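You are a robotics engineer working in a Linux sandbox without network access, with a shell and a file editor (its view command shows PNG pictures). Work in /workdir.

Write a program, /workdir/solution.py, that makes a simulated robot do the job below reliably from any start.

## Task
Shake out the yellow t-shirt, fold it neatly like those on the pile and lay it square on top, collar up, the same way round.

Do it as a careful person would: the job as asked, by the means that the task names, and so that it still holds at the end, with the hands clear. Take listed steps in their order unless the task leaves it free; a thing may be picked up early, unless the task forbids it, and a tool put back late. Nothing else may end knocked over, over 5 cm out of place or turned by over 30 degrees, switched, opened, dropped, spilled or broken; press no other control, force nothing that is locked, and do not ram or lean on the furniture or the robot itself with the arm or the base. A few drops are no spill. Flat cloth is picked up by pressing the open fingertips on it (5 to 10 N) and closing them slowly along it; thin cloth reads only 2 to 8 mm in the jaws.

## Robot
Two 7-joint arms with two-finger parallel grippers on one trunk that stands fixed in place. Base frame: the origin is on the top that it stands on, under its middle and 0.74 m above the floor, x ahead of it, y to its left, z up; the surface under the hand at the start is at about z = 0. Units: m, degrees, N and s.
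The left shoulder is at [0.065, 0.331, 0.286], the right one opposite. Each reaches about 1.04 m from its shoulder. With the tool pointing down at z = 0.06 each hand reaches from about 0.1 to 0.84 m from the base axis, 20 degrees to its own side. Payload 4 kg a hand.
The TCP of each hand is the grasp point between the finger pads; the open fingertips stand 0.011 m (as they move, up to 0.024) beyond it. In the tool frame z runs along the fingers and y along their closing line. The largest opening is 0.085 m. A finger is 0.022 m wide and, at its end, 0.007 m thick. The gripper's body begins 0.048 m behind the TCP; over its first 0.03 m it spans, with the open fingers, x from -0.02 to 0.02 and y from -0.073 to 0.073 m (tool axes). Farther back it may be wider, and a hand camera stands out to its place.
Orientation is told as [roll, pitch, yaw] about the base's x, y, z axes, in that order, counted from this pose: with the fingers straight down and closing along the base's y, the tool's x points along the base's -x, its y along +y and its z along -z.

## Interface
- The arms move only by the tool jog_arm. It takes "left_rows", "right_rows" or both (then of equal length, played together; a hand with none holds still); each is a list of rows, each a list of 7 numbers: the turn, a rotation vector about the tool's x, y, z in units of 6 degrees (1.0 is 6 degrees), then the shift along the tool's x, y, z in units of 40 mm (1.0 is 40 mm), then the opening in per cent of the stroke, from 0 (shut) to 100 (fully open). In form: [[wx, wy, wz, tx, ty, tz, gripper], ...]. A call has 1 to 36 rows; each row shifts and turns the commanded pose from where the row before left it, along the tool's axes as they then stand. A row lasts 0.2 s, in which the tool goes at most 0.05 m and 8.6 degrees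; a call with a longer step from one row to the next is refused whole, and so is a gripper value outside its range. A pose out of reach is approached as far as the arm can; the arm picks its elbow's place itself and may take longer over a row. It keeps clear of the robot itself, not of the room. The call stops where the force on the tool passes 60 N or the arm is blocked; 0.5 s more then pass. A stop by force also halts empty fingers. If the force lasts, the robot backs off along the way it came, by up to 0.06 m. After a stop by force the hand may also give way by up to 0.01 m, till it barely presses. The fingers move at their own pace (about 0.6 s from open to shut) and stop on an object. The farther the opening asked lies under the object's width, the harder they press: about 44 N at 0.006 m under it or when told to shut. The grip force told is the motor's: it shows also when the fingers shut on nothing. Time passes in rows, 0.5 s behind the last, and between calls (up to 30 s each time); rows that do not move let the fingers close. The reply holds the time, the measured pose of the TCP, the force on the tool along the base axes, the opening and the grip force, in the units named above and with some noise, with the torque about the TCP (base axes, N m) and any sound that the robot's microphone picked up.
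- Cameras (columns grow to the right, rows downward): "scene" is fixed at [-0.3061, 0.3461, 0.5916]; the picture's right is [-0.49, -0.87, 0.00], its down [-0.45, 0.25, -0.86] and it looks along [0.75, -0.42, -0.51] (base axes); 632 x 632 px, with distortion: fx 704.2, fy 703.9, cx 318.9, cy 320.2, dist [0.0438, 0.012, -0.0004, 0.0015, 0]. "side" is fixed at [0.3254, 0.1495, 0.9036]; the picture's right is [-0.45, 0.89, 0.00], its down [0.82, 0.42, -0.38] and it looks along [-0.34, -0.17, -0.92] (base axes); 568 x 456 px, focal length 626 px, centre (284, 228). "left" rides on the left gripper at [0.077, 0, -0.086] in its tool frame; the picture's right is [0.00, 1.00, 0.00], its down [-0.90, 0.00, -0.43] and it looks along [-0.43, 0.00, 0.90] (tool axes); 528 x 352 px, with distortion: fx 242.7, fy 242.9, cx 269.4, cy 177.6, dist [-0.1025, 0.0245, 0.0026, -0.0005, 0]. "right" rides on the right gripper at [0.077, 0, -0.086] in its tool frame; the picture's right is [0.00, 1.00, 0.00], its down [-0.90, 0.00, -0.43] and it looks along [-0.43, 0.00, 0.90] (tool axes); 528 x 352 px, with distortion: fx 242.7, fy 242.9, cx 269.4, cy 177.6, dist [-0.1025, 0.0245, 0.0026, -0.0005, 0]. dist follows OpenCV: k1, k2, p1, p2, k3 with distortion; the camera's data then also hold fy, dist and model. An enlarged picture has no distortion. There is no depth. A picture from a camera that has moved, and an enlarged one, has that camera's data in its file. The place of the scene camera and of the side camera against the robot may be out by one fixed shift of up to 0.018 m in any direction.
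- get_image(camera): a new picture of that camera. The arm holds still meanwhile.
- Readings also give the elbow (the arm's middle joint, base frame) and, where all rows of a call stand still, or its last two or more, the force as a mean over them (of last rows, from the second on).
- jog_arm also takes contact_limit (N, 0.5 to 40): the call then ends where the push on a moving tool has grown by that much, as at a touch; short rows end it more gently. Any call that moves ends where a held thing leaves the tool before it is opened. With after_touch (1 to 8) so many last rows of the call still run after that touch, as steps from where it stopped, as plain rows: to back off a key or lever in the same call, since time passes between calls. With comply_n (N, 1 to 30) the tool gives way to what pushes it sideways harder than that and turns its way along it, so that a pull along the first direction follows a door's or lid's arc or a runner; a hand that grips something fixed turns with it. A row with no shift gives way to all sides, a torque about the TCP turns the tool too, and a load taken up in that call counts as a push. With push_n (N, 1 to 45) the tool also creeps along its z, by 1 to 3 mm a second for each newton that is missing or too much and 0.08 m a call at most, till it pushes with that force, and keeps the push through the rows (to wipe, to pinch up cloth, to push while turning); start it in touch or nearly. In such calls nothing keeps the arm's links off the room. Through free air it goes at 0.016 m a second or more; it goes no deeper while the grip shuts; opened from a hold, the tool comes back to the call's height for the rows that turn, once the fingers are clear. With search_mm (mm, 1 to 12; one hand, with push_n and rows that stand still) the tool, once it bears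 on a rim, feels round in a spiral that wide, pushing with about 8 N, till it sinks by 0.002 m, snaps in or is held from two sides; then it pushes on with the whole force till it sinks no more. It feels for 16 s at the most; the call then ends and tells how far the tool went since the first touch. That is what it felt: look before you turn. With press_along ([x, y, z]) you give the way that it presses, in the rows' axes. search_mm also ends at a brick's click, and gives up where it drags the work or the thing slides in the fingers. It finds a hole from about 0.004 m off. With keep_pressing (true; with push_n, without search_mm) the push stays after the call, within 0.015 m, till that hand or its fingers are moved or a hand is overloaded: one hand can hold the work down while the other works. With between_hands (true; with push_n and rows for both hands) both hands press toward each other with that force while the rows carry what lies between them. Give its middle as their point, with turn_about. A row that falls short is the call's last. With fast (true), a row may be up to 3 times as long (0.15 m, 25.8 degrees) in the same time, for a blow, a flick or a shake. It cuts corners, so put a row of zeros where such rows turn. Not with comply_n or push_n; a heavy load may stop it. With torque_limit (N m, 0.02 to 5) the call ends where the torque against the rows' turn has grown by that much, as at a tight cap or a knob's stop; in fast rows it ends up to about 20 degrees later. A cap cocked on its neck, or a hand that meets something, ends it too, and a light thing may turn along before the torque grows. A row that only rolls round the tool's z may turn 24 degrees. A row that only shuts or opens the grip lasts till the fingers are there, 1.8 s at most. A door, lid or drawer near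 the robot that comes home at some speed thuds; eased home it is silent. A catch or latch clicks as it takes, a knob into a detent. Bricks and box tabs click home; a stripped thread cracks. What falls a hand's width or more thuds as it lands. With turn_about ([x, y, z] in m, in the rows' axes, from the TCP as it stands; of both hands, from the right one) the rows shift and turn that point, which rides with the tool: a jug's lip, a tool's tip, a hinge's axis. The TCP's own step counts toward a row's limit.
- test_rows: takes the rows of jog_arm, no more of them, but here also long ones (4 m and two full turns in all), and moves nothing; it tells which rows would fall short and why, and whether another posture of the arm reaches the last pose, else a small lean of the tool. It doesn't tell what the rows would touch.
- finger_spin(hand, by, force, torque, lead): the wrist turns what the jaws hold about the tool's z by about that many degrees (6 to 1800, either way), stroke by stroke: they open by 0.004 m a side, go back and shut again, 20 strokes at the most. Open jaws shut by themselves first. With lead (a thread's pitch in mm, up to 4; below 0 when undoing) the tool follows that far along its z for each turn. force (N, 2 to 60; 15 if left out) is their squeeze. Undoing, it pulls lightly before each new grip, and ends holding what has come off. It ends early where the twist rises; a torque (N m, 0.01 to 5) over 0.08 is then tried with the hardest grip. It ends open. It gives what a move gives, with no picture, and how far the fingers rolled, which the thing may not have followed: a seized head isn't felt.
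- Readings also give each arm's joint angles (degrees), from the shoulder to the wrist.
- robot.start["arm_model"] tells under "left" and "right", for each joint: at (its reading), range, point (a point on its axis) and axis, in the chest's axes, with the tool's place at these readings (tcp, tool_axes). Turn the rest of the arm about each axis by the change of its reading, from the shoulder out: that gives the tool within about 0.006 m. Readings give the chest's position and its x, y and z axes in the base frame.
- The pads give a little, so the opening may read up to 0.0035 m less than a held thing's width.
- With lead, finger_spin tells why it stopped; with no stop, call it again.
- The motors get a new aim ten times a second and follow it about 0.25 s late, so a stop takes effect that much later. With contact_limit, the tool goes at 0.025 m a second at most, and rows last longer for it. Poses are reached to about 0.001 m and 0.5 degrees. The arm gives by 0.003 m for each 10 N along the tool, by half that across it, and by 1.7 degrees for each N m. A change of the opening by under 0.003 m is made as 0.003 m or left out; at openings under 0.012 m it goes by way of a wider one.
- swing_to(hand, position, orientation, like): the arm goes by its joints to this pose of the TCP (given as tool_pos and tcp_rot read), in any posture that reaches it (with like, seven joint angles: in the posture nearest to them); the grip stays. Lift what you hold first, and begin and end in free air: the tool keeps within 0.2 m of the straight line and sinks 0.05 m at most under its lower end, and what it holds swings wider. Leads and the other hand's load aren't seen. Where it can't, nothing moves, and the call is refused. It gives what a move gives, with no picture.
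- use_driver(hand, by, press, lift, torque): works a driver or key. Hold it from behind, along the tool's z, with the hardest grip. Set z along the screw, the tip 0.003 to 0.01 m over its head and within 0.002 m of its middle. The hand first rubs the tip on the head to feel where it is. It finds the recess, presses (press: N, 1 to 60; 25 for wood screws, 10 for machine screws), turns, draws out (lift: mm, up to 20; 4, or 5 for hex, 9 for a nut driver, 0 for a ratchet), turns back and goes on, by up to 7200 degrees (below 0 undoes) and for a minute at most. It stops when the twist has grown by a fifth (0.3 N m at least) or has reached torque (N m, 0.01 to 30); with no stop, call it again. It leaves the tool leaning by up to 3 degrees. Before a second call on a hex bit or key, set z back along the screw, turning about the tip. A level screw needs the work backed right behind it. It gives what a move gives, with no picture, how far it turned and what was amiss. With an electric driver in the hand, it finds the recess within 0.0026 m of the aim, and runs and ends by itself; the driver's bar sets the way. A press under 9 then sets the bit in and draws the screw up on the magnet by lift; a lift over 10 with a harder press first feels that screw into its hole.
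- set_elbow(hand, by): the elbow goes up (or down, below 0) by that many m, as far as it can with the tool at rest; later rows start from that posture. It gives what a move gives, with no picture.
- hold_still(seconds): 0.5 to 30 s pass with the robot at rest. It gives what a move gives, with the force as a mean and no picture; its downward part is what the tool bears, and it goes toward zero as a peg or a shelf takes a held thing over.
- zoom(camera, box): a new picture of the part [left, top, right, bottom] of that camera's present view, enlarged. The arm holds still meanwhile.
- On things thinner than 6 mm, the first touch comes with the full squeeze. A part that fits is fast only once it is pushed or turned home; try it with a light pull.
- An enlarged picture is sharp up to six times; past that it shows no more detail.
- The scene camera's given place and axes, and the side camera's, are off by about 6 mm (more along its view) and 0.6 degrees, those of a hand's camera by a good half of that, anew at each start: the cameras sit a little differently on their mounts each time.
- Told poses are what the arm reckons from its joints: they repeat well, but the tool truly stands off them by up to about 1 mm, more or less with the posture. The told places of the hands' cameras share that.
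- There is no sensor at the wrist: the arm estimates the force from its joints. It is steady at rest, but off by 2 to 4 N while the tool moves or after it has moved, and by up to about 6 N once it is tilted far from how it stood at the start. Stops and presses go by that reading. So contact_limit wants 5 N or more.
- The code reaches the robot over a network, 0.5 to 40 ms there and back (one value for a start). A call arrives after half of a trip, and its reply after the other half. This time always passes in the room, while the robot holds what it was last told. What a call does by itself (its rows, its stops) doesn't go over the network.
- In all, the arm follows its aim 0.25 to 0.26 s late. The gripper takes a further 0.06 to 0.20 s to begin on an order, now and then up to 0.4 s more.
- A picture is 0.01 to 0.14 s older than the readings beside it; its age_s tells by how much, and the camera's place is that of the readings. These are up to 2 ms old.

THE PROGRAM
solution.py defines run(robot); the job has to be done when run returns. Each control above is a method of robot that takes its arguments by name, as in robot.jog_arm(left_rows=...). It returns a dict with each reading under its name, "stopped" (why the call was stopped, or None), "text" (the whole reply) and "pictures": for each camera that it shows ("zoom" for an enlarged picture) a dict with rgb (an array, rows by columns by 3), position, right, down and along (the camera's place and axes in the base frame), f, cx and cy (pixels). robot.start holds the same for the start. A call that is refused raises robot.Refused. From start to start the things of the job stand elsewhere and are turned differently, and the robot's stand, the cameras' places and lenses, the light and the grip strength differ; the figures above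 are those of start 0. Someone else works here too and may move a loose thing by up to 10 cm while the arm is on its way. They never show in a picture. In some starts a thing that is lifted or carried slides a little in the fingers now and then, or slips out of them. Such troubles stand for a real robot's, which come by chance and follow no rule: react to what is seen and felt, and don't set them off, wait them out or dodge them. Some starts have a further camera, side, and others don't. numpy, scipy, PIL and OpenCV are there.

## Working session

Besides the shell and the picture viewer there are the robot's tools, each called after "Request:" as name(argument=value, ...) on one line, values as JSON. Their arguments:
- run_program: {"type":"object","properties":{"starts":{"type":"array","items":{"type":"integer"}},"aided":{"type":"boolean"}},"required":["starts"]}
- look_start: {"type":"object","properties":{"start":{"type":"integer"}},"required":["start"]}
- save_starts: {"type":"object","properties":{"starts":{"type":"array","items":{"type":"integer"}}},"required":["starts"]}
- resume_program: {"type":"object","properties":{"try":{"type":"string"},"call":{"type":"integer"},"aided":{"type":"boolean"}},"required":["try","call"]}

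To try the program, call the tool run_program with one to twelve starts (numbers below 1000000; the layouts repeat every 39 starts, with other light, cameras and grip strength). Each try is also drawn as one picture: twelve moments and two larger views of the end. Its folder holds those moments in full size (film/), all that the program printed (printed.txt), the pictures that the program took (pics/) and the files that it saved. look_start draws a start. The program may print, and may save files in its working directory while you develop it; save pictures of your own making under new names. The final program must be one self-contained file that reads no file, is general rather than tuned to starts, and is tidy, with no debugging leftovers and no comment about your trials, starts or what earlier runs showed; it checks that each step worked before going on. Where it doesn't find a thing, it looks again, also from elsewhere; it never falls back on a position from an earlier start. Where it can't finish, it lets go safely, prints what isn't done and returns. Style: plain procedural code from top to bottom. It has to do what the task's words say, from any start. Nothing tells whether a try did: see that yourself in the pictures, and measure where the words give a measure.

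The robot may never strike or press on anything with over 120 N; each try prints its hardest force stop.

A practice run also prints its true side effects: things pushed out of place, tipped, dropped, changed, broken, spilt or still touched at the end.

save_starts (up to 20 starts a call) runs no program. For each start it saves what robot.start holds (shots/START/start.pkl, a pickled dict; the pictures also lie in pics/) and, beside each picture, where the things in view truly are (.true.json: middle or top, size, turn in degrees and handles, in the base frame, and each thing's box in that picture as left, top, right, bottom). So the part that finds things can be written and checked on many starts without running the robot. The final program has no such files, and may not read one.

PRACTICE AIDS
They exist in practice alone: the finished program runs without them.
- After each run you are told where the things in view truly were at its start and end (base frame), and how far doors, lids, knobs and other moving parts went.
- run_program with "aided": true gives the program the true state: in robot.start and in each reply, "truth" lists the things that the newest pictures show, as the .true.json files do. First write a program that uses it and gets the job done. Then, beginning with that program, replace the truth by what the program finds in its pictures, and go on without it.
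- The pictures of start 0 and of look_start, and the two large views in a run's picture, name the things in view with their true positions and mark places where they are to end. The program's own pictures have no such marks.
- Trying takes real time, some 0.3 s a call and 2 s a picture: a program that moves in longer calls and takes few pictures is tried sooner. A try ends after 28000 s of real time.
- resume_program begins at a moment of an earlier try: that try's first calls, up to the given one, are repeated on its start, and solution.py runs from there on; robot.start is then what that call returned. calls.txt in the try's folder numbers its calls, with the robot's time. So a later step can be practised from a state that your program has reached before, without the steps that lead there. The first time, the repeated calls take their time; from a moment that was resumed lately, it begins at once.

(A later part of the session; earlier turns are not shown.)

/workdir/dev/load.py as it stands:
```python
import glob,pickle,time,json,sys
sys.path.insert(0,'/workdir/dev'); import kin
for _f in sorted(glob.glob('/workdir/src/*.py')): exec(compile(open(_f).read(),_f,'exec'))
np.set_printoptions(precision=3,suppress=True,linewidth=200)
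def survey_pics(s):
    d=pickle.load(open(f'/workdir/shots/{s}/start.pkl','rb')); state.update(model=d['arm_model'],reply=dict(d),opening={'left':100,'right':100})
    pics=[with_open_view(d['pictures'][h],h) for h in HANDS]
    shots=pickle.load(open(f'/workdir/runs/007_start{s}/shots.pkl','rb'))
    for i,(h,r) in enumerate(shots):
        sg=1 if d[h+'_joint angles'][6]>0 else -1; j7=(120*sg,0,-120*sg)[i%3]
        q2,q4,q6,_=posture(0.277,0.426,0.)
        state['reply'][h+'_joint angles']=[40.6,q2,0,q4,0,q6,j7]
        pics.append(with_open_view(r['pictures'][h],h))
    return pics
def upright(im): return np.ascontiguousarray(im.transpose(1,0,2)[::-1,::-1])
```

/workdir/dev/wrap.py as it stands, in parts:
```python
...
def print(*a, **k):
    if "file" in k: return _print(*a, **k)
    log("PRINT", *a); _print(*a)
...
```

View /workdir/v/a.png

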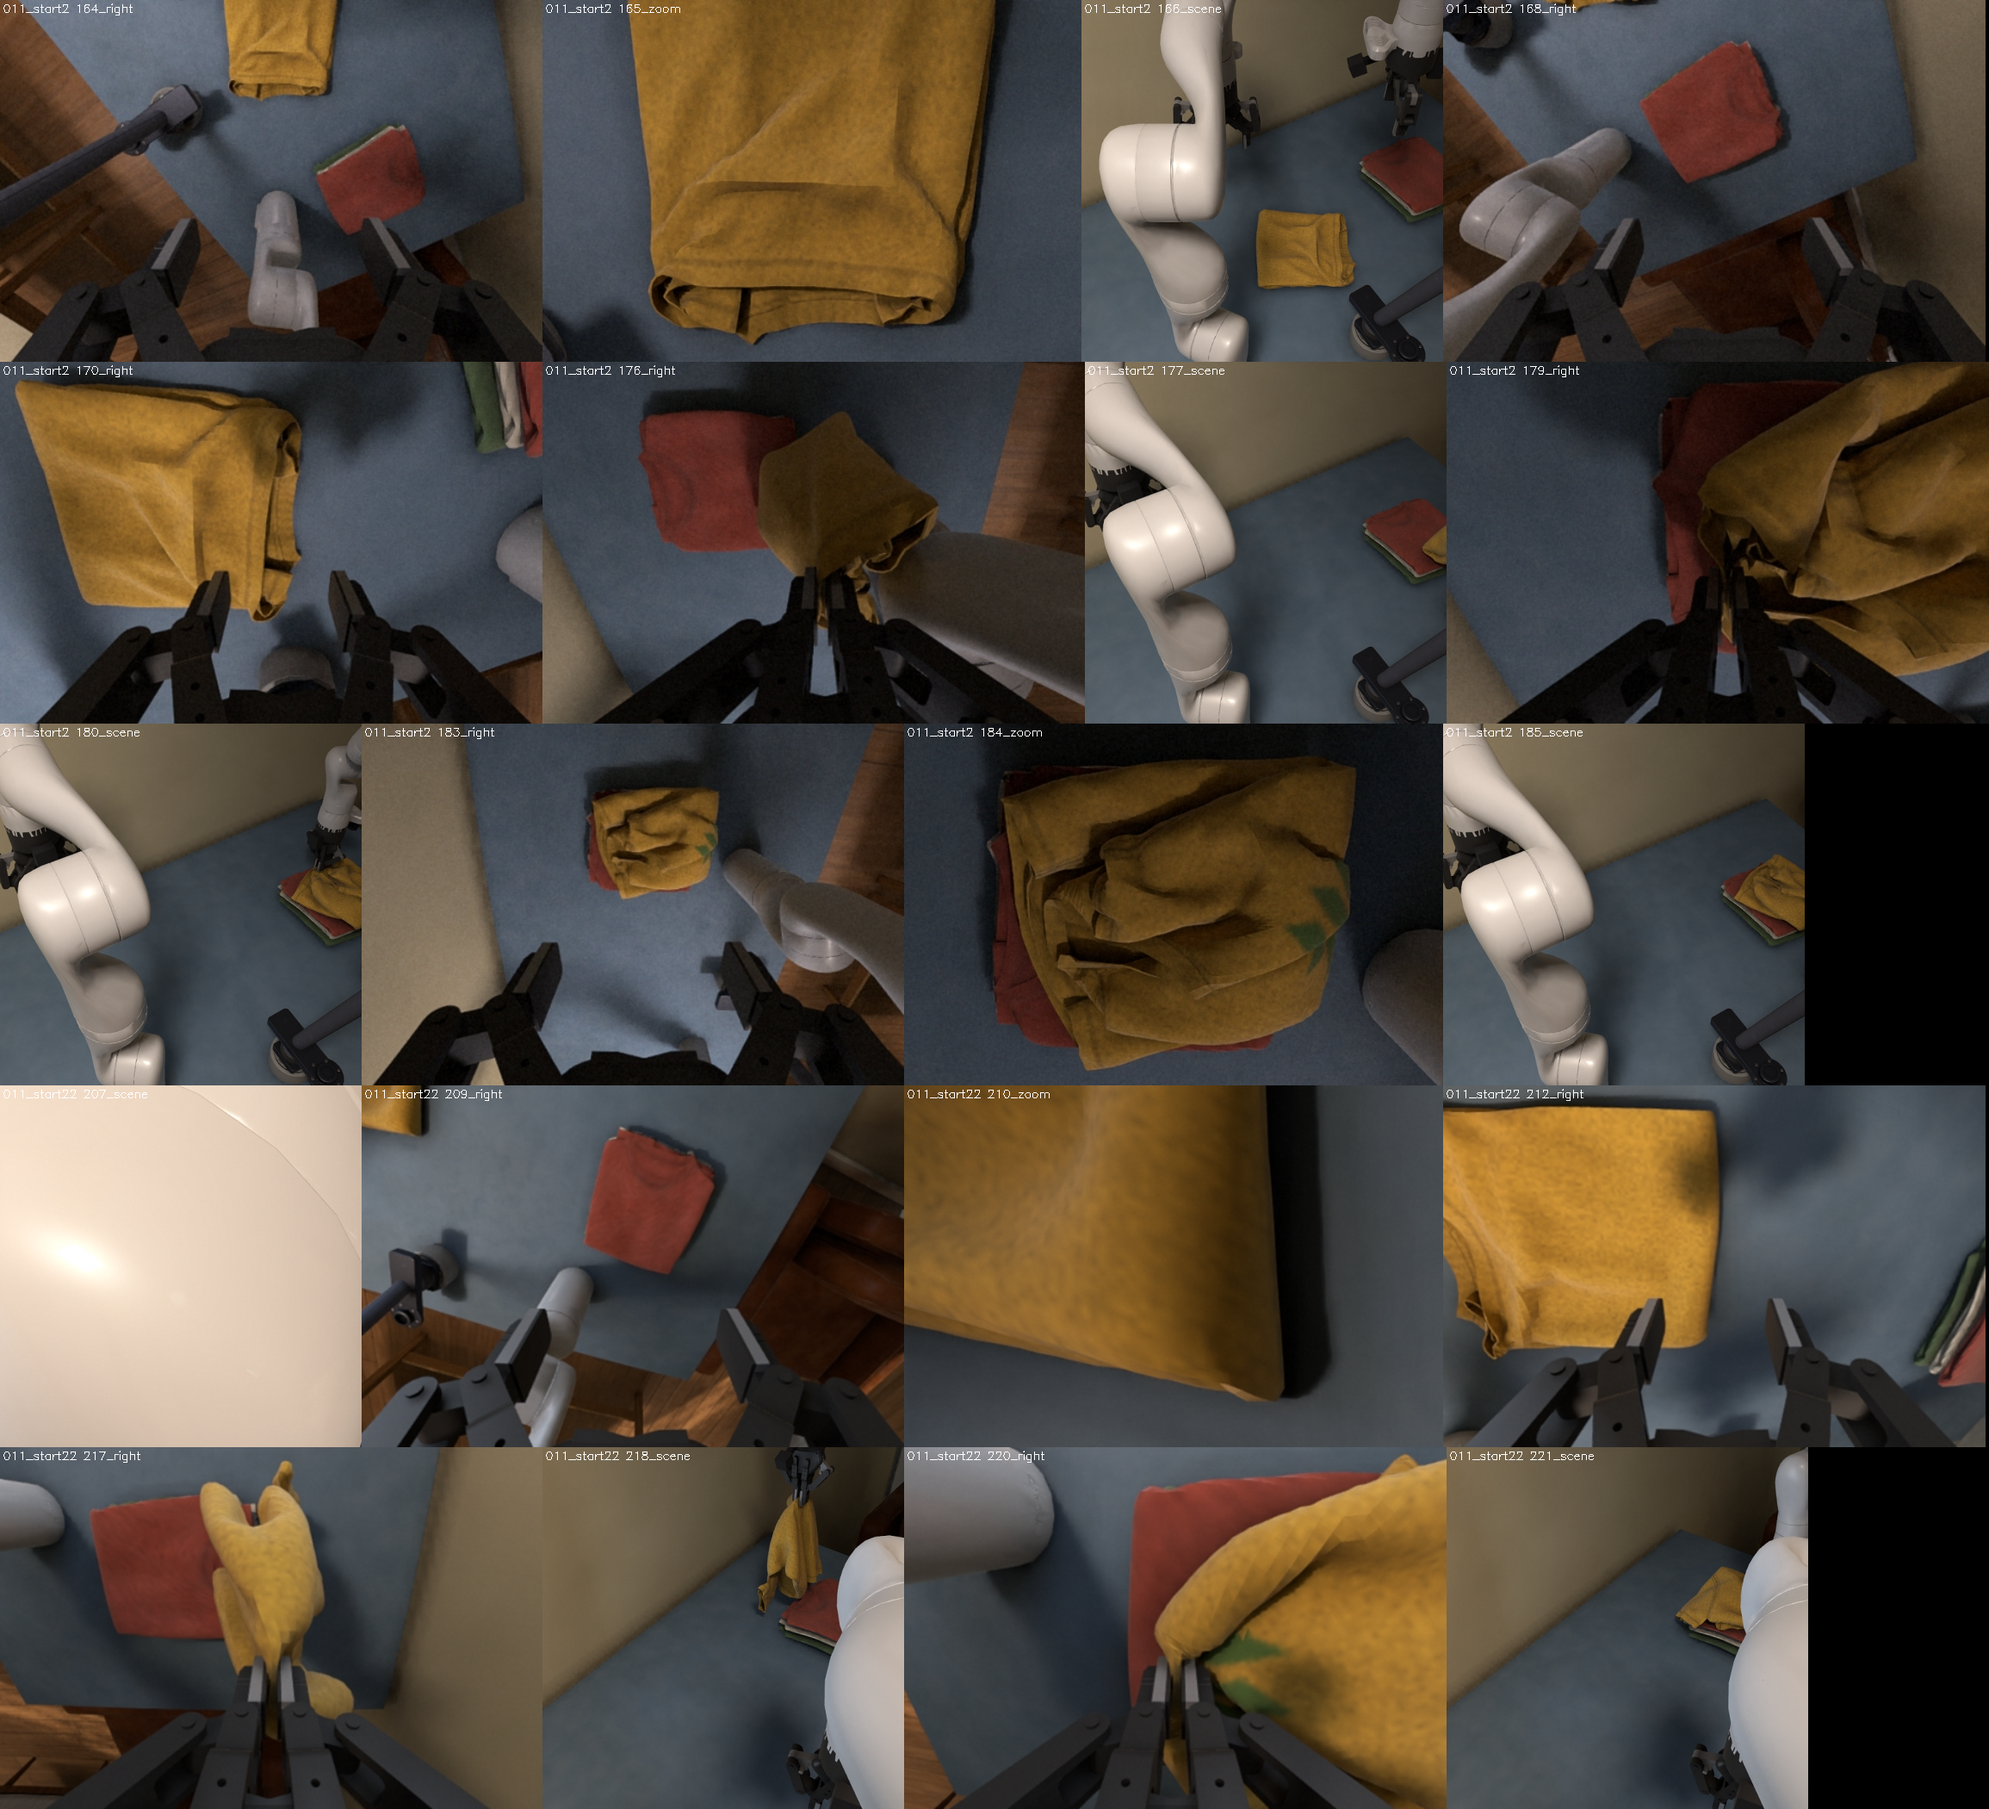

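```bash
cd /workdir && python3 dev/views.py v/a.png 4 480 runs/011_start2/view06.pkl runs/011_start22/view07.pkl runs/011_start22/view08.pkl runs/011_start22/view09.pkl runs/011_start8/view05.pkl runs/011_start16/view06.pkl runs/011_start11/view05.pkl runs/011_start5/view05.pkl runs/011_start2/view07.pkl runs/011_start2/view08.pkl runs/011_start22/view10.pkl runs/011_start22/view11.pkl; python3 - <<'EOF'
import pickle,json
d=pickle.load(open('/workdir/runs/011_start22/view09.pkl','rb'))
for k,v in d['truth'].items(): print(v)
EOF
```

```text
{'name': 'yellow t-shirt', 'centre': [0.387, 0.062, 0.004], 'corners': [[0.251, -0.208, 0.017], [0.583, -0.168, 0.015], [0.566, 0.248, 0.011], [0.146, 0.181, 0.013]], 'top_z': 0.028, 'own_corners': [[0.581, -0.165, 0.025], [0.251, -0.208, 0.017], [0.191, 0.177, 0.018], [0.522, 0.206, 0.001]], 'lies_open': 0.93, 'neck': [0.356, 0.281, 0.002]}
{'name': 'folded red t-shirt', 'centre': [0.297, -0.42, 0.052], 'size': [0.215, 0.244, 0.021], 'yaw': -90.0, 'tilt': 0, 'foot_top_z': [0.041, 0.062]}
{'name': 'folded cream t-shirt', 'centre': [0.308, -0.421, 0.031], 'size': [0.215, 0.244, 0.021], 'yaw': -89.0, 'tilt': 0, 'foot_top_z': [0.019, 0.043]}
{'name': 'folded green t-shirt', 'centre': [0.3, -0.417, 0.01], 'size': [0.215, 0.244, 0.021], 'yaw': -91.0, 'tilt': 0, 'foot_top_z': [-0.002, 0.022]}
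```

View /workdir/v/a.png

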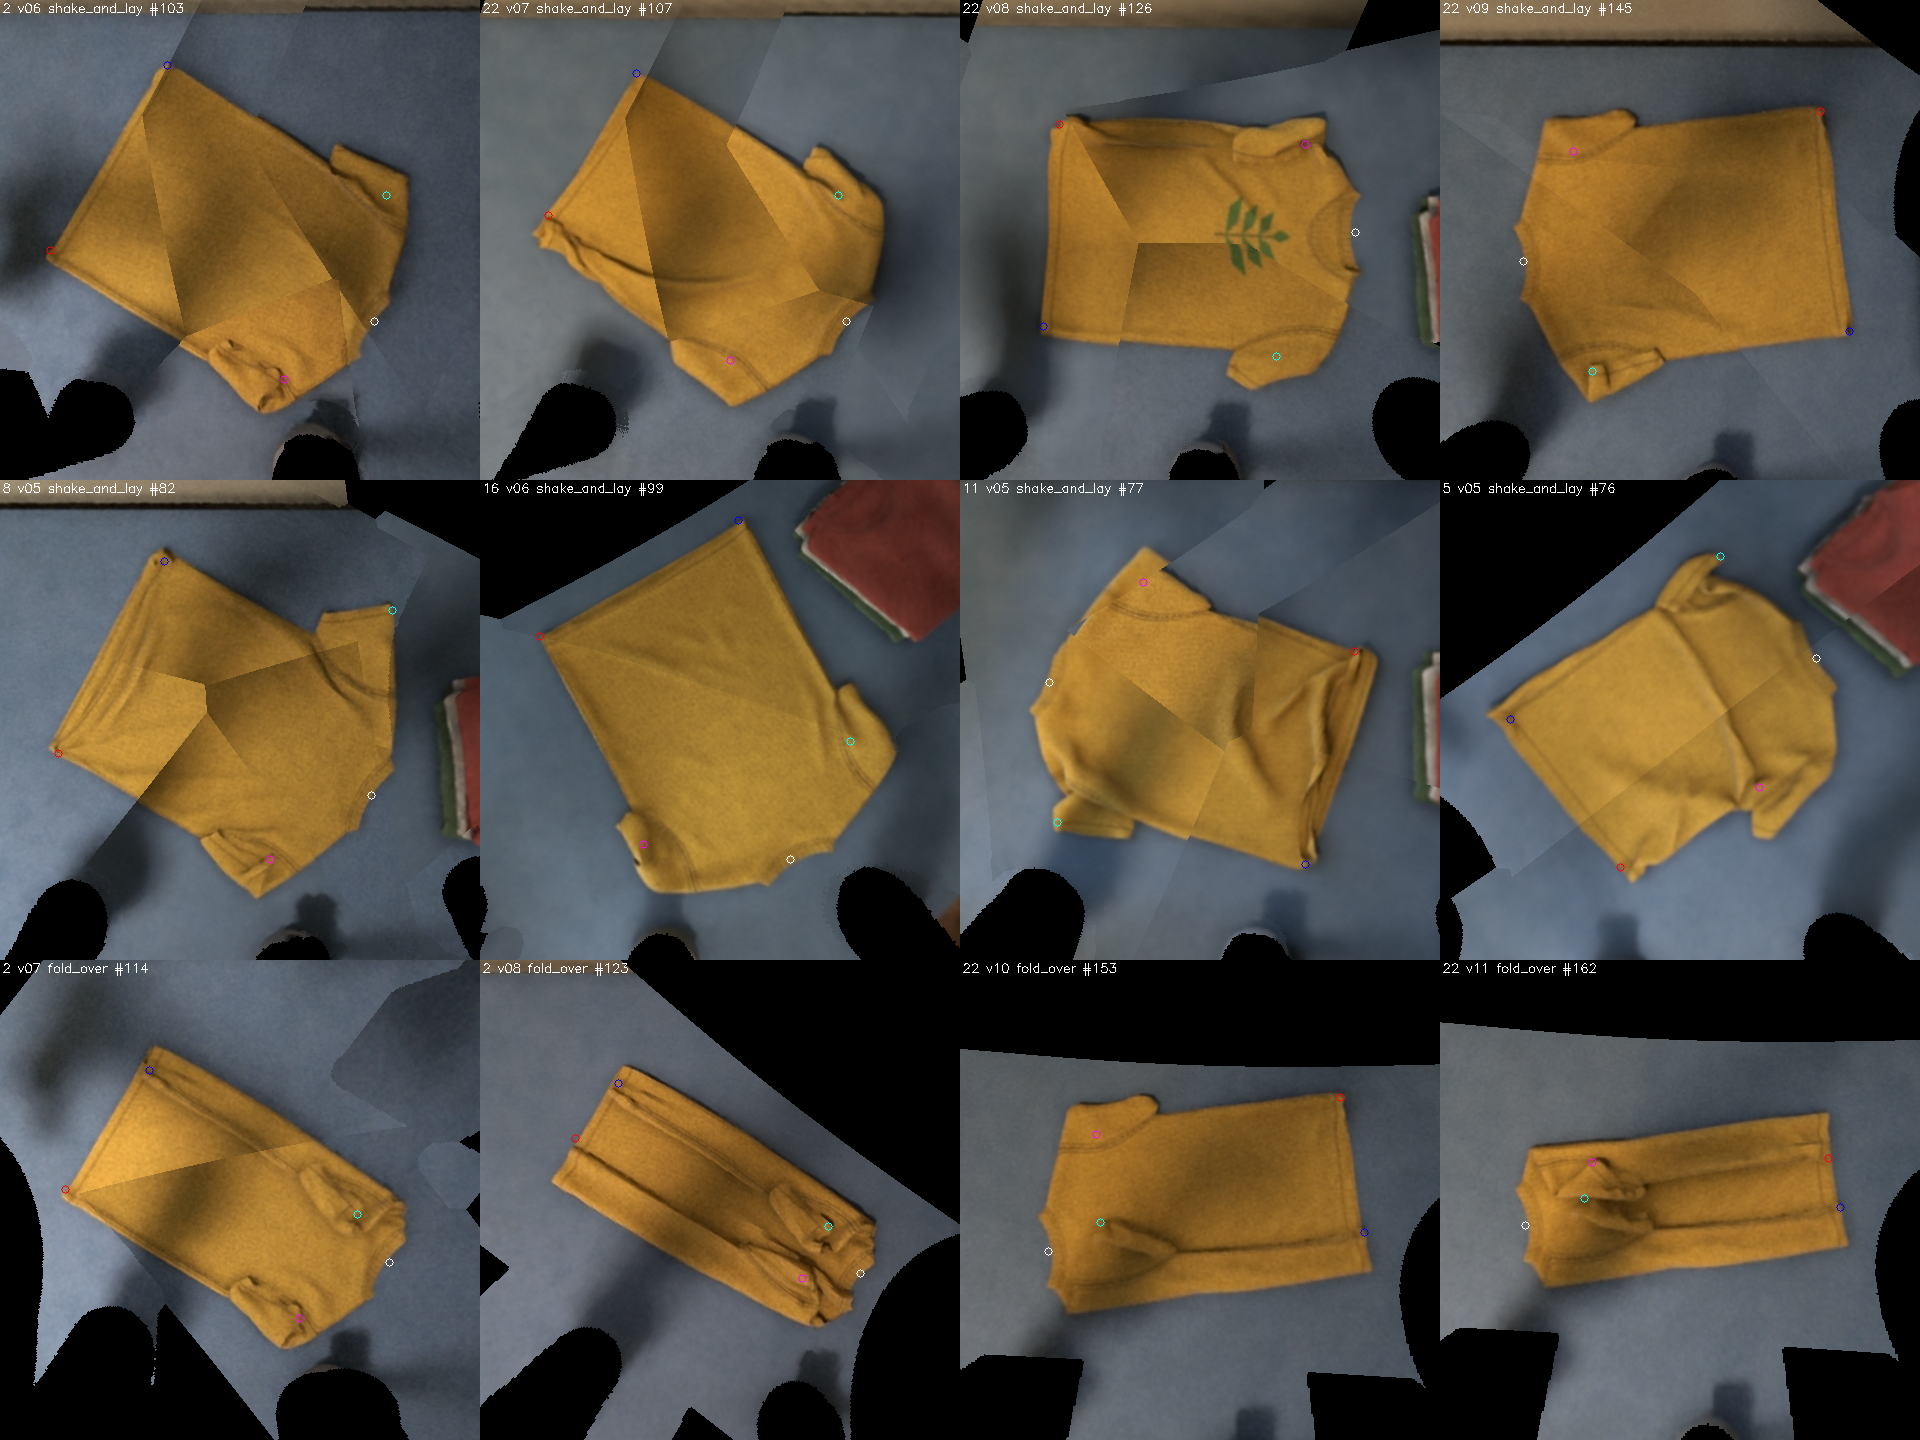

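```bash
cd /workdir && for s in 4 5 7 10 17 11 13 22; do echo "== $s"; grep -n "TEXT\|PRINT\|NOT HELD\|STOPPED\|HAS MOVED\|REFUSED" runs/011_start$s/log.txt | grep -v "changed by as much" | cut -c1-330 | head -12; done; tail -5 runs/011_start7/calls.txt | cut -c1-400; cat runs/011_start7/printed.txt | head
```

```text
== 4
11:   58  260 #21 PRINT trying again: the right hand did not get to its place
27:  148  772 #61 HAS MOVED
== 5
38:  201 1058 #86 STOPPED jog_arm stopped in row 5 (left hand): the arm was blocked (upper arm on something outside); the commanded pose is now the measured one [([0.3917, 0.1783, 0.0383], [-1.1, 0.2, -1.4]), ([0.6409, -0.114, 0.0345], [0.6, -1.6, -0.1])]
39:  202 1058 #86 PRINT trying again: the arm was stopped: stopped in row 5 (left hand): the arm was blocked (upper arm on something outside); the commanded pose is now the measured one
40:  206 1074 #89 TEXT t: 209.9 | left_tool_pos: [0.3158, -0.0117, 0.4147] | left_tcp_rot: [0.0, 0.1, 57.2] | left_wrist_force: [-0.2, 0.6, -1.4] | left_torque: [-0.14, 0.05, -0.11] | left_grip_width: 0.0821 | left_grip_force: 0.0 | left_joint angles: [16.2, 26.7, -65.5, 66.7, 24.5, 100.5, 48.4] | left_elbow: [0.239, 0.287, 0.66
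== 7
30:  154  869 #66 TEXT t: 157.6 | left_tool_pos: [0.4653, 0.1198, 0.1141] | left_tcp_rot: [-0.5, -0.2, 39.3] | left_wrist_force: [-1.4, -2.5, -0.3] | left_torque: [0.21, -0.16, -0.02] | left_grip_width: 0.0053 | left_grip_force: 15.6 | left_joint angles: [5.2, 37.5, -33.8, 100.2, 26.3, 49.9, 90.1] | left_elbow: [0.3131, 0.3141, 
31:  158  869 #66 PRINT trying again: the left hand did not get to its place
32:  158  881 #67 TEXT t: 158.8 | left_tool_pos: [0.4656, 0.1195, 0.1138] | left_tcp_rot: [-0.4, -0.1, 39.2] | left_wrist_force: [0.2, -1.3, 0.0] | left_torque: [0.22, -0.13, -0.05] | left_grip_width: 0.0053 | left_grip_force: 15.0 | left_joint angles: [5.3, 37.6, -33.8, 100.0, 26.3, 50.0, 90.1] | left_elbow: [0.313, 0.313, 0.62
== 10
29:  166 1013 #65 TEXT t: 169.6 | left_tool_pos: [0.28, -0.1789, 0.4707] | left_tcp_rot: [0.3, 9.8, 114.4] | left_wrist_force: [-0.3, -0.8, -0.1] | left_torque: [0.18, -0.19, 0.17] | left_grip_width: 0.0851 | left_grip_force: 0.1 | left_joint angles: [66.2, 30.6, -0.6, 35.4, 0.2, 104.2, -1.0] | left_elbow: [0.151, 0.136, 0.648] 
45:  266 1447 #112 TEXT t: 269.9 | left_tool_pos: [0.2809, -0.1704, 0.4725] | left_tcp_rot: [0.6, 9.5, 116.2] | left_wrist_force: [-1.1, -0.4, 1.3] | left_torque: [0.09, -0.1, -0.05] | left_grip_width: 0.0851 | left_grip_force: 0.1 | left_joint angles: [60.6, 30.4, -14.3, 36.3, 8.2, 104.4, -5.9] | left_elbow: [0.1692, 0.149, 0.6
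48:  290 1513 #124 NOT HELD l[  0.149   0.095   0.004 160.9  ] F[-0.7, -2.2, 8.1] w5.0/5 e0.01 r[   0.221   -0.248    0.004 -121.068] F[1.5, -0.2, 7.8] w0.0/28 e0.04
49:  290 1513 #124 PRINT trying again: the cloth is not in the fingers
73:  460 2137 #196 STOPPED jog_arm stopped in row 3 (right hand): the held thing left the tool; the commanded pose is now the measured one [([0.1404, 0.0967, 0.5336], [0.6, -0.3, -0.1]), ([0.5007, 0.0853, 0.5269], [-1.8, 0.9, -0.5])]
74:  464 2137 #196 NOT HELD l[  0.142   0.093   0.51  180.066] F[0.6, -0.3, -0.1] w4.0/21 e0.06 r[   0.507    0.091    0.505 -179.948] F[-1.8, 0.9, -0.5] w0.0/27 e0.02
75:  464 2137 #196 PRINT trying again: the cloth is not in the fingers
== 17
45:  247 1412 #110 TEXT t: 249.0 | left_tool_pos: [0.2169, -0.2624, 0.4703] | left_tcp_rot: [0.4, 15.6, 106.0] | left_wrist_force: [-0.5, 2.2, 0.2] | left_torque: [-0.24, -0.09, 0.03] | left_grip_width: 0.0851 | left_grip_force: 0.2 | left_joint angles: [65.9, 39.6, -39.7, 25.3, 30.2, 103.7, -9.2] | left_elbow: [0.1739, 0.091, 0
82:  462 2053 #214 TEXT t: 464.3 | left_tool_pos: [0.3, -0.0172, 0.4154] | left_tcp_rot: [-0.2, 0.1, -140.4] | left_wrist_force: [0.0, 1.5, 2.5] | left_torque: [-0.1, 0.03, -0.13] | left_grip_width: 0.081 | left_grip_force: 0.1 | left_joint angles: [43.4, 16.2, -17.4, 68.3, 4.9, 96.4, -99.1] | left_elbow: [0.1479, 0.2552, 0.69] 
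== 11
15:   71  243 #30 HAS MOVED
21:  100  397 #41 HAS MOVED
37:  171  768 #81 STOPPED jog_arm stopped in row 3 (left hand): the held thing left the tool; the commanded pose is now the measured one [([0.2848, 0.2729, 0.0749], [-1.3, 0.7, 1.0]), ([0.202, -0.0597, 0.0474], [0.5, 1.2, -0.8])]
== 13
33:  182  963 #82 NOT HELD l[  0.195   0.153   0.004 152.604] F[-0.6, -1.3, 7.2] w4.0/34 e0.02 r[   0.334   -0.187    0.012 -124.2  ] F[1.2, -2.0, 7.3] w0.0/28 e0.00
34:  182  963 #82 PRINT trying again: the cloth is not in the fingers
45:  254 1397 #109 NOT HELD l[  0.413   0.374   0.447 234.5  ] F[0.3, 0.3, 0.9] w0.0/15 e0.01 r[  0.334  -0.064   0.445 -81.4  ] F[0.2, 1.9, 0.4] w6.8/5 e0.02
46:  254 1397 #109 PRINT trying again: the cloth is not in the fingers
50:  287 1522 #122 NOT HELD l[  0.583  -0.069   0.006 116.201] F[-1.2, -0.2, 7.6] w0.0/11 e0.07
51:  287 1522 #122 PRINT trying again: the cloth is not in the fingers
53:  303 1557 #131 NOT HELD l[  0.579  -0.071   0.006 117.1  ] F[-2.6, -0.5, 8.2] w0.0/26 e0.07
54:  303 1557 #131 PRINT trying again: the cloth is not in the fingers
56:  319 1588 #140 NOT HELD l[  0.579  -0.071   0.006 119.   ] F[-2.4, -1.0, 8.2] w0.0/25 e0.07
57:  319 1588 #140 PRINT trying again: the cloth is not in the fingers
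59:  336 1627 #149 NOT HELD l[  0.577  -0.071   0.006 120.   ] F[-2.3, -1.0, 7.5] w0.0/27 e0.07
60:  336 1627 #149 PRINT trying again: the cloth is not in the fingers
== 22
21:  115  573 #42 NOT HELD l[ 0.35   0.248  0.447 96.7  ] F[-0.1, -1.3, -0.1] w3.2/30 e0.01 r[   0.349   -0.319    0.447 -251.   ] F[1.5, -0.1, 2.1] w0.0/11 e0.01
22:  115  573 #42 PRINT trying again: the cloth is not in the fingers
63 150.0 s jog_arm
64 152.0 s jog_arm
65 154.0 s jog_arm
66 157.6 s jog_arm
67 158.8 s jog_arm
trying again: the left hand did not get to its place
CRASH Trouble('the right hand did not get to its place')
```

```bash
cd /workdir && sed -n 26,50p runs/011_start7/log.txt | cut -c1-460; sed -n 9,13p runs/011_start4/log.txt | cut -c1-300; sed -n 30,60p runs/011_start5/log.txt | cut -c1-260; sed -n 80,100p runs/011_start17/log.txt | cut -c1-200; ls runs/011_start7/film
```

```text
  128  671 #56 hem? 0.22264994947226016 [np.float64(0.49007148530579825), np.float64(0.890302066772655)] [0.005 0.028]
  142  734 #60 pinched l[ 0.285  0.007  0.003 78.5  ] F[-0.6, -1.6, 7.9] w5.5/16 e0.07 r[  0.285  -0.449   0.    -92.799] F[1.4, -1.0, 7.9] w2.9/18 e0.15
  146  790 #62 STOPPED jog_arm stopped in row 3 (right hand): the force on the tool changed by as much as was asked; the commanded pose now lies on the row's line, as far along as the tool got [([0.532, 0.0672, 0.4716], [-1.0, -2.7, 0.6]), ([0.1785, -0.36, 0.4724], [0.6, 2.7, 0.9])]
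  149  790 #62 stretched 0.542 l[ 0.535  0.065  0.448 39.493] F[-1.0, -2.7, 0.6] w5.3/16 e0.06 r[   0.181   -0.361    0.448 -131.696] F[0.6, 2.7, 0.9] w2.9/18 e0.20
  154  869 #66 TEXT t: 157.6 | left_tool_pos: [0.4653, 0.1198, 0.1141] | left_tcp_rot: [-0.5, -0.2, 39.3] | left_wrist_force: [-1.4, -2.5, -0.3] | left_torque: [0.21, -0.16, -0.02] | left_grip_width: 0.0053 | left_grip_force: 15.6 | left_joint angles: [5.2, 37.5, -33.8, 100.2, 26.3, 49.9, 90.1] | left_elbow: [0.3131, 0.3141, 0.622] | right_tool_pos: [0.1325, -0.2933, 0.1146] | right_tcp_rot: [-12.4, -29.8, -129.1] | right_wrist_force: [0.
  158  869 #66 PRINT trying again: the left hand did not get to its place
  158  881 #67 TEXT t: 158.8 | left_tool_pos: [0.4656, 0.1195, 0.1138] | left_tcp_rot: [-0.4, -0.1, 39.2] | left_wrist_force: [0.2, -1.3, 0.0] | left_torque: [0.22, -0.13, -0.05] | left_grip_width: 0.0053 | left_grip_force: 15.0 | left_joint angles: [5.3, 37.6, -33.8, 100.0, 26.3, 50.0, 90.1] | left_elbow: [0.313, 0.313, 0.621] | right_tool_pos: [0.1316, -0.2936, 0.1269] | right_tcp_rot: [-11.7, -28.1, -129.2] | right_wrist_force: [-0.6, 
  159  881 #67 CRASH Traceback (most recent call last):
  File "solution.py", line 969, in spread_out
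    shake_and_lay(view, [tip_grip(view, tip) for tip in (far_ends(view) if last == "tip" else apex_pair(view))])
    ~~~~~~~~~~~~~^^^^^^^^^^^^^^^^^^^^^^^^^^^^^^^^^^^^^^^^^^^^^^^^^^^^^^^^^^^^^^^^^^^^^^^^^^^^^^^^^^^^^^^^^^^^^^^
  File "solution.py", line 1143, in w
    out = g(*a, **k); f(out, *a, **k); return out
  File "solution.py", line 937, in shake_and_lay
    move({hand: path[5:-1] for hand, path in paths.items()}, **({"pace": 0.11, "fast": True} if TUNE["fast_lay"] else {}))
    ~~~~^^^^^^^^^^^^^^^^^^^^^^^^^^^^^^^^^^^^^^^^^^^^^^^^^^^^^^^^^^^^^^^^^^^^^^^^^^^^^^^^^^^^^^^^^^^^^^^^^^^^^^^^^^^^^^^^^^
  File "solution.py", line 305, in move
    raise Trouble(f"the {hand} hand did not get to its place")
<run_path>.Trouble: the left hand did not get to its place

During handling of the above exception, another exception occurred:

Traceback (most recent call last):
  File "solution.py", line 1182, in run
    try: (globals().get("dev_run") or _run)(Spy(robot))
  File "solution.py", line 1182, in run
    try: (globals().get("dev_run") or _run)(Spy(robot))
         ~~~~~~~~~~~~~~~~~~~~~~~~~~~~~~~~~~^^^^^^^^^^^^
  File "solution.py", line 1107, in run
    stack(*fold(*spread_out()))
                 ~~~~~~~~~~^^
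  File "solution.py", line 954, in spread_out
    view = look_at_shirt(state["expected"])
  File "solution.py", line 1230, in look_at_shirt
    v = _look(*a)
  File "solution.py", line 1143, in w
    out = g(*a, **k); f(out, *a, **k); return out
  File "solution.py", line 705, in look_at_shirt
    pictures = cover(expected, pictures)
  File "solution.py", line 490, in cover
    go_to({hand: view[None]})
    ~~~~~^^^^^^^^^^^^^^^^^^^^
  File "solution.py", line 388, in go_to
    travel(goals, clear)
  File "solution.py", line 1182, in run
    try: (globals().get("dev_run") or _run)(Spy(robot))
         ~~~~~~~~~~~~~~~~~~~~~~~~~~~~~~~~~~^^^^^^^^^^^^
  File "solution.py", line 1107, in run
    stack(*fold(*spread_out()))
                 ~~~~~~~~~~^^
  File "solution.py", line 954, in spread_out
    view = look_at_shirt(state["expected"])
  File "solution.py", line 1230, in look_at_shirt
    v = _look(*a)
  File "solution.py", line 1143, in w
    out = g(*a, **k); f(out, *a, **k); return out
  File "solution.py", line 705, in look_at_shirt
    pictures = cover(expected, pictures)
  File "solution.py", line 490, in cover
    go_to({hand: view[None]})
    ~~~~~^^^^^^^^^^^^^^^^^^^^
00_0s.png
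01_16s.png
02_32s.png
03_39s.png
04_52s.png
05_70s.png
06_88s.png
07_99s.png
08_114s.png
09_123s.png
10_142s.png
11_159s.png
```

```bash
cd /workdir && python3 - <<'EOF'
import pickle,glob
for s in (7,10,11,17,2,22,8,4,13):
    last=None
    for f in sorted(glob.glob(f'/workdir/runs/011_start{s}/view*.pkl')):
        d=pickle.load(open(f,'rb')); t=d['truth']
        cur=[(t[k]['centre'][:2],t[k]['yaw']) for k in t if 'folded' in k]
        if cur!=last: print(s,f[-10:-4],d['tag'],d['call'],cur)
        last=cur
EOF
grep -n "pinched\|release\|stretched" runs/011_start10/log.txt | cut -c1-200 | sed -n 5,16p;  grep -n "pinched\|release\|stretched\|VIEW" runs/011_start11/log.txt | cut -c1-200
```

```text
7 view01 None 22 [([0.542, -0.335], -45.0), ([0.551, -0.327], -44.0), ([0.542, -0.331], -46.0)]
7 view04 lay_in_line 56 [([0.53, -0.338], -41.0), ([0.539, -0.327], -41.0), ([0.532, -0.33], -43.0)]
10 view01 None 16 [([0.297, -0.37], -90.0), ([0.308, -0.371], -89.0), ([0.299, -0.368], -91.0)]
10 view08 lay_in_line 133 [([0.305, -0.385], -92.0), ([0.312, -0.377], -89.0), ([0.304, -0.374], -92.0)]
11 view01 None 18 [([0.347, -0.32], -90.0), ([0.358, -0.321], -89.0), ([0.35, -0.318], -91.0)]
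11 view05 shake_and_lay 77 [([0.326, -0.347], -94.0), ([0.342, -0.341], -92.0), ([0.341, -0.33], -94.0)]
17 view01 None 20 [([0.542, -0.405], -45.0), ([0.551, -0.397], -44.0), ([0.542, -0.401], -46.0)]
17 view08 shake_and_lay 136 [([0.542, -0.412], -44.0), ([0.551, -0.398], -44.0), ([0.543, -0.402], -46.0)]
2 view01 None 18 [([0.297, -0.37], -90.0), ([0.308, -0.371], -89.0), ([0.299, -0.368], -91.0)]
22 view01 None 16 [([0.297, -0.42], -90.0), ([0.308, -0.421], -89.0), ([0.3, -0.417], -91.0)]
8 view01 None 16 [([0.297, -0.32], -90.0), ([0.308, -0.321], -89.0), ([0.3, -0.318], -91.0)]
4 view01 None 16 [([0.347, -0.27], -90.0), ([0.358, -0.271], -89.0), ([0.35, -0.268], -91.0)]
13 view01 None 16 [([0.347, -0.32], -90.0), ([0.358, -0.321], -89.0), ([0.35, -0.318], -91.0)]
13 view06 lay_in_line 91 [([0.348, -0.324], -90.0), ([0.356, -0.321], -88.0), ([0.346, -0.317], -91.0)]
20:  125  726 #46 release l[  0.265  -0.057   0.032 160.2  ] F[0.7, 0.3, 1.0] w6.9/9 e0.02
24:  147  842 #54 pinched l[ 0.359  0.283  0.004 63.2  ] F[-1.5, 0.7, 6.8] w6.3/5 e0.00 r[  0.256  -0.075   0.006 -97.2  ] F[-1.1, 0.4, 7.2] w7.3/4 e0.03
26:  153  903 #56 stretched 0.459 l[ 0.33   0.221  0.447 79.   ] F[-1.1, -3.8, 0.9] w4.0/34 e0.01 r[  0.33   -0.25    0.448 -80.9  ] F[-0.7, 2.6, -0.2] w4.0/33 e0.03
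27:  161  982 #60 release l[ 0.504  0.215  0.011 79.1  ] F[-0.7, -3.1, 1.5] w4.0/34 e0.01 r[  0.503  -0.242   0.012 -80.9  ] F[-1.6, 3.0, 1.2] w4.0/34 e0.09
32:  189 1076 #77 pinched l[  0.21   -0.029   0.002 191.401] F[-0.9, 0.5, 8.0] w3.6/34 e0.03 r[  0.556  -0.252   0.003 -64.999] F[-2.4, -0.7, 7.8] w4.3/22 e0.08
34:  196 1136 #79 stretched 0.455 l[  0.352   0.486   0.448 124.4  ] F[-0.8, -3.4, 0.6] w3.6/33 e0.17 r[   0.268    0.027    0.443 -131.695] F[-0.8, 3.5, 0.6] w4.3/21 e0.05
35:  204 1207 #83 release l[  0.524   0.449   0.01  124.4  ] F[-0.6, -2.2, 0.5] w3.6/34 e0.16 r[   0.444    0.003    0.012 -131.899] F[-1.7, 2.0, 1.7] w4.3/21 e0.08
40:  246 1341 #101 pinched l[  0.138   0.219   0.005 191.369] F[-0.1, -0.5, 8.4] w2.3/34 e0.03 r[   0.368   -0.009    0.003 -114.1  ] F[-2.8, -0.5, 7.4] w5.3/4 e0.06
42:  252 1380 #103 stretched 0.381 l[  0.29    0.184   0.448 146.5  ] F[-1.3, -3.4, -0.6] w2.3/34 e0.01 r[   0.29    -0.209    0.447 -159.2  ] F[-0.5, 2.4, 0.3] w3.6/33 e0.05
43:  260 1430 #107 release l[  0.463   0.175   0.012 146.3  ] F[-0.3, -1.4, 0.9] w2.3/33 e0.00 r[   0.464   -0.202    0.01  -158.9  ] F[-1.8, 1.5, 2.2] w3.6/34 e0.08
50:  304 1580 #129 release l[  0.268  -0.058   0.031 160.2  ] F[-0.2, 0.2, 0.8] w4.0/4 e0.01
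53:  322 1647 #137 pinched l[  0.402   0.319   0.006 247.3  ] F[-0.9, -1.2, 6.1] w7.6/9 e0.05
10:   41   56 #18 VIEW 1 None 1 area 0.025 ([[0.321, 0.133], [0.399, 0.108], [0.416, 0.053], [0.32, 0.205]], [0.503, 0.146, 0.009], 0.18, 0.088)
12:   59  215 #24 release l[  0.246  -0.034   0.03  139.9  ] F[-0.7, 1.0, 1.1] w4.7/6 e0.03
14:   65  236 #28 VIEW 2 lay_in_line 1 area 0.054 ([[0.321, 0.017], [0.334, -0.004], [0.476, 0.171], [0.4, 0.169]], [0.42, 0.286, 0.006], 0.33, 0.049)
16:   74  270 #31 pinched r[  0.414   0.296   0.003 -89.4  ] F[-1.7, 0.5, 3.3] w5.2/27 e0.02
17:   86  370 #35 release r[   0.524   -0.093    0.021 -159.8  ] F[-0.7, 1.3, -0.5] w4.7/25 e0.02
19:   91  388 #39 VIEW 3 lay_in_line 1 area 0.046 ([[0.341, 0.283], [0.36, 0.19], [0.472, -0.005], [0.473, 0.092]], [0.52, -0.112, 0.008], 0.3, 0.057)
22:  104  423 #42 pinched l[  0.365   0.267   0.002 305.9  ] F[-2.1, -1.0, 9.5] w3.9/30 e0.04 r[  0.523  -0.121   0.002 -39.9  ] F[-0.2, 0.9, 6.2] w3.9/31 e0.08
24:  110  479 #44 stretched 0.517 l[  0.388   0.51    0.447 284.   ] F[-0.1, -2.2, -0.8] w3.9/30 e0.05 r[  0.39   -0.019   0.447 -62.608] F[-0.2, 3.4, -1.4] w3.9/31 e0.05
25:  119  547 #48 release l[  0.564   0.505   0.011 284.2  ] F[-0.6, -1.3, 0.4] w3.6/29 e0.13 r[  0.566  -0.015   0.012 -62.3  ] F[-0.3, 2.1, 0.1] w3.9/30 e0.07
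27:  128  565 #55 VIEW 4 shake_and_lay 2 area 0.106 ([[0.617, 0.503], [0.312, 0.359], [0.366, -0.009], [0.391, 0.22]], [0.562, -0.006, 0.009], 0.62, 0.028)
29:  135  588 #58 pinched l[  0.345   0.335   0.002 205.399] F[-1.2, 1.1, 8.6] w3.9/33 e0.02 r[   0.616    0.468    0.011 -154.568] F[-1.7, 2.1, 7.7] w1.6/39 e0.04
31:  142  640 #60 stretched 0.328 l[  0.217   0.134   0.507 160.068] F[0.6, 0.2, 1.5] w3.6/32 e0.01 r[   0.539    0.022    0.504 -199.892] F[-3.7, 0.4, -0.7] w1.6/38 e0.01
32:  151  704 #64 release l[  0.153  -0.059   0.012 160.1  ] F[-0.7, 1.7, 1.9] w3.6/33 e0.00 r[   0.46    -0.17     0.011 -199.799] F[-0.2, 1.0, 0.6] w1.6/39 e0.02
34:  165  737 #77 VIEW 5 shake_and_lay 4 area 0.151 ([[0.463, -0.145], [0.143, -0.072], [0.207, 0.301], [0.566, 0.172]], [0.417, 0.312, 0.003], 0.86, 0.031)
36:  171  759 #80 pinched l[  0.233   0.286   0.003 254.662] F[-2.9, 2.2, 15.2] w1.6/4 e0.04 r[   0.18    -0.052    0.003 -105.1  ] F[-2.1, 1.0, 11.3] w3.9/39 e0.05
```

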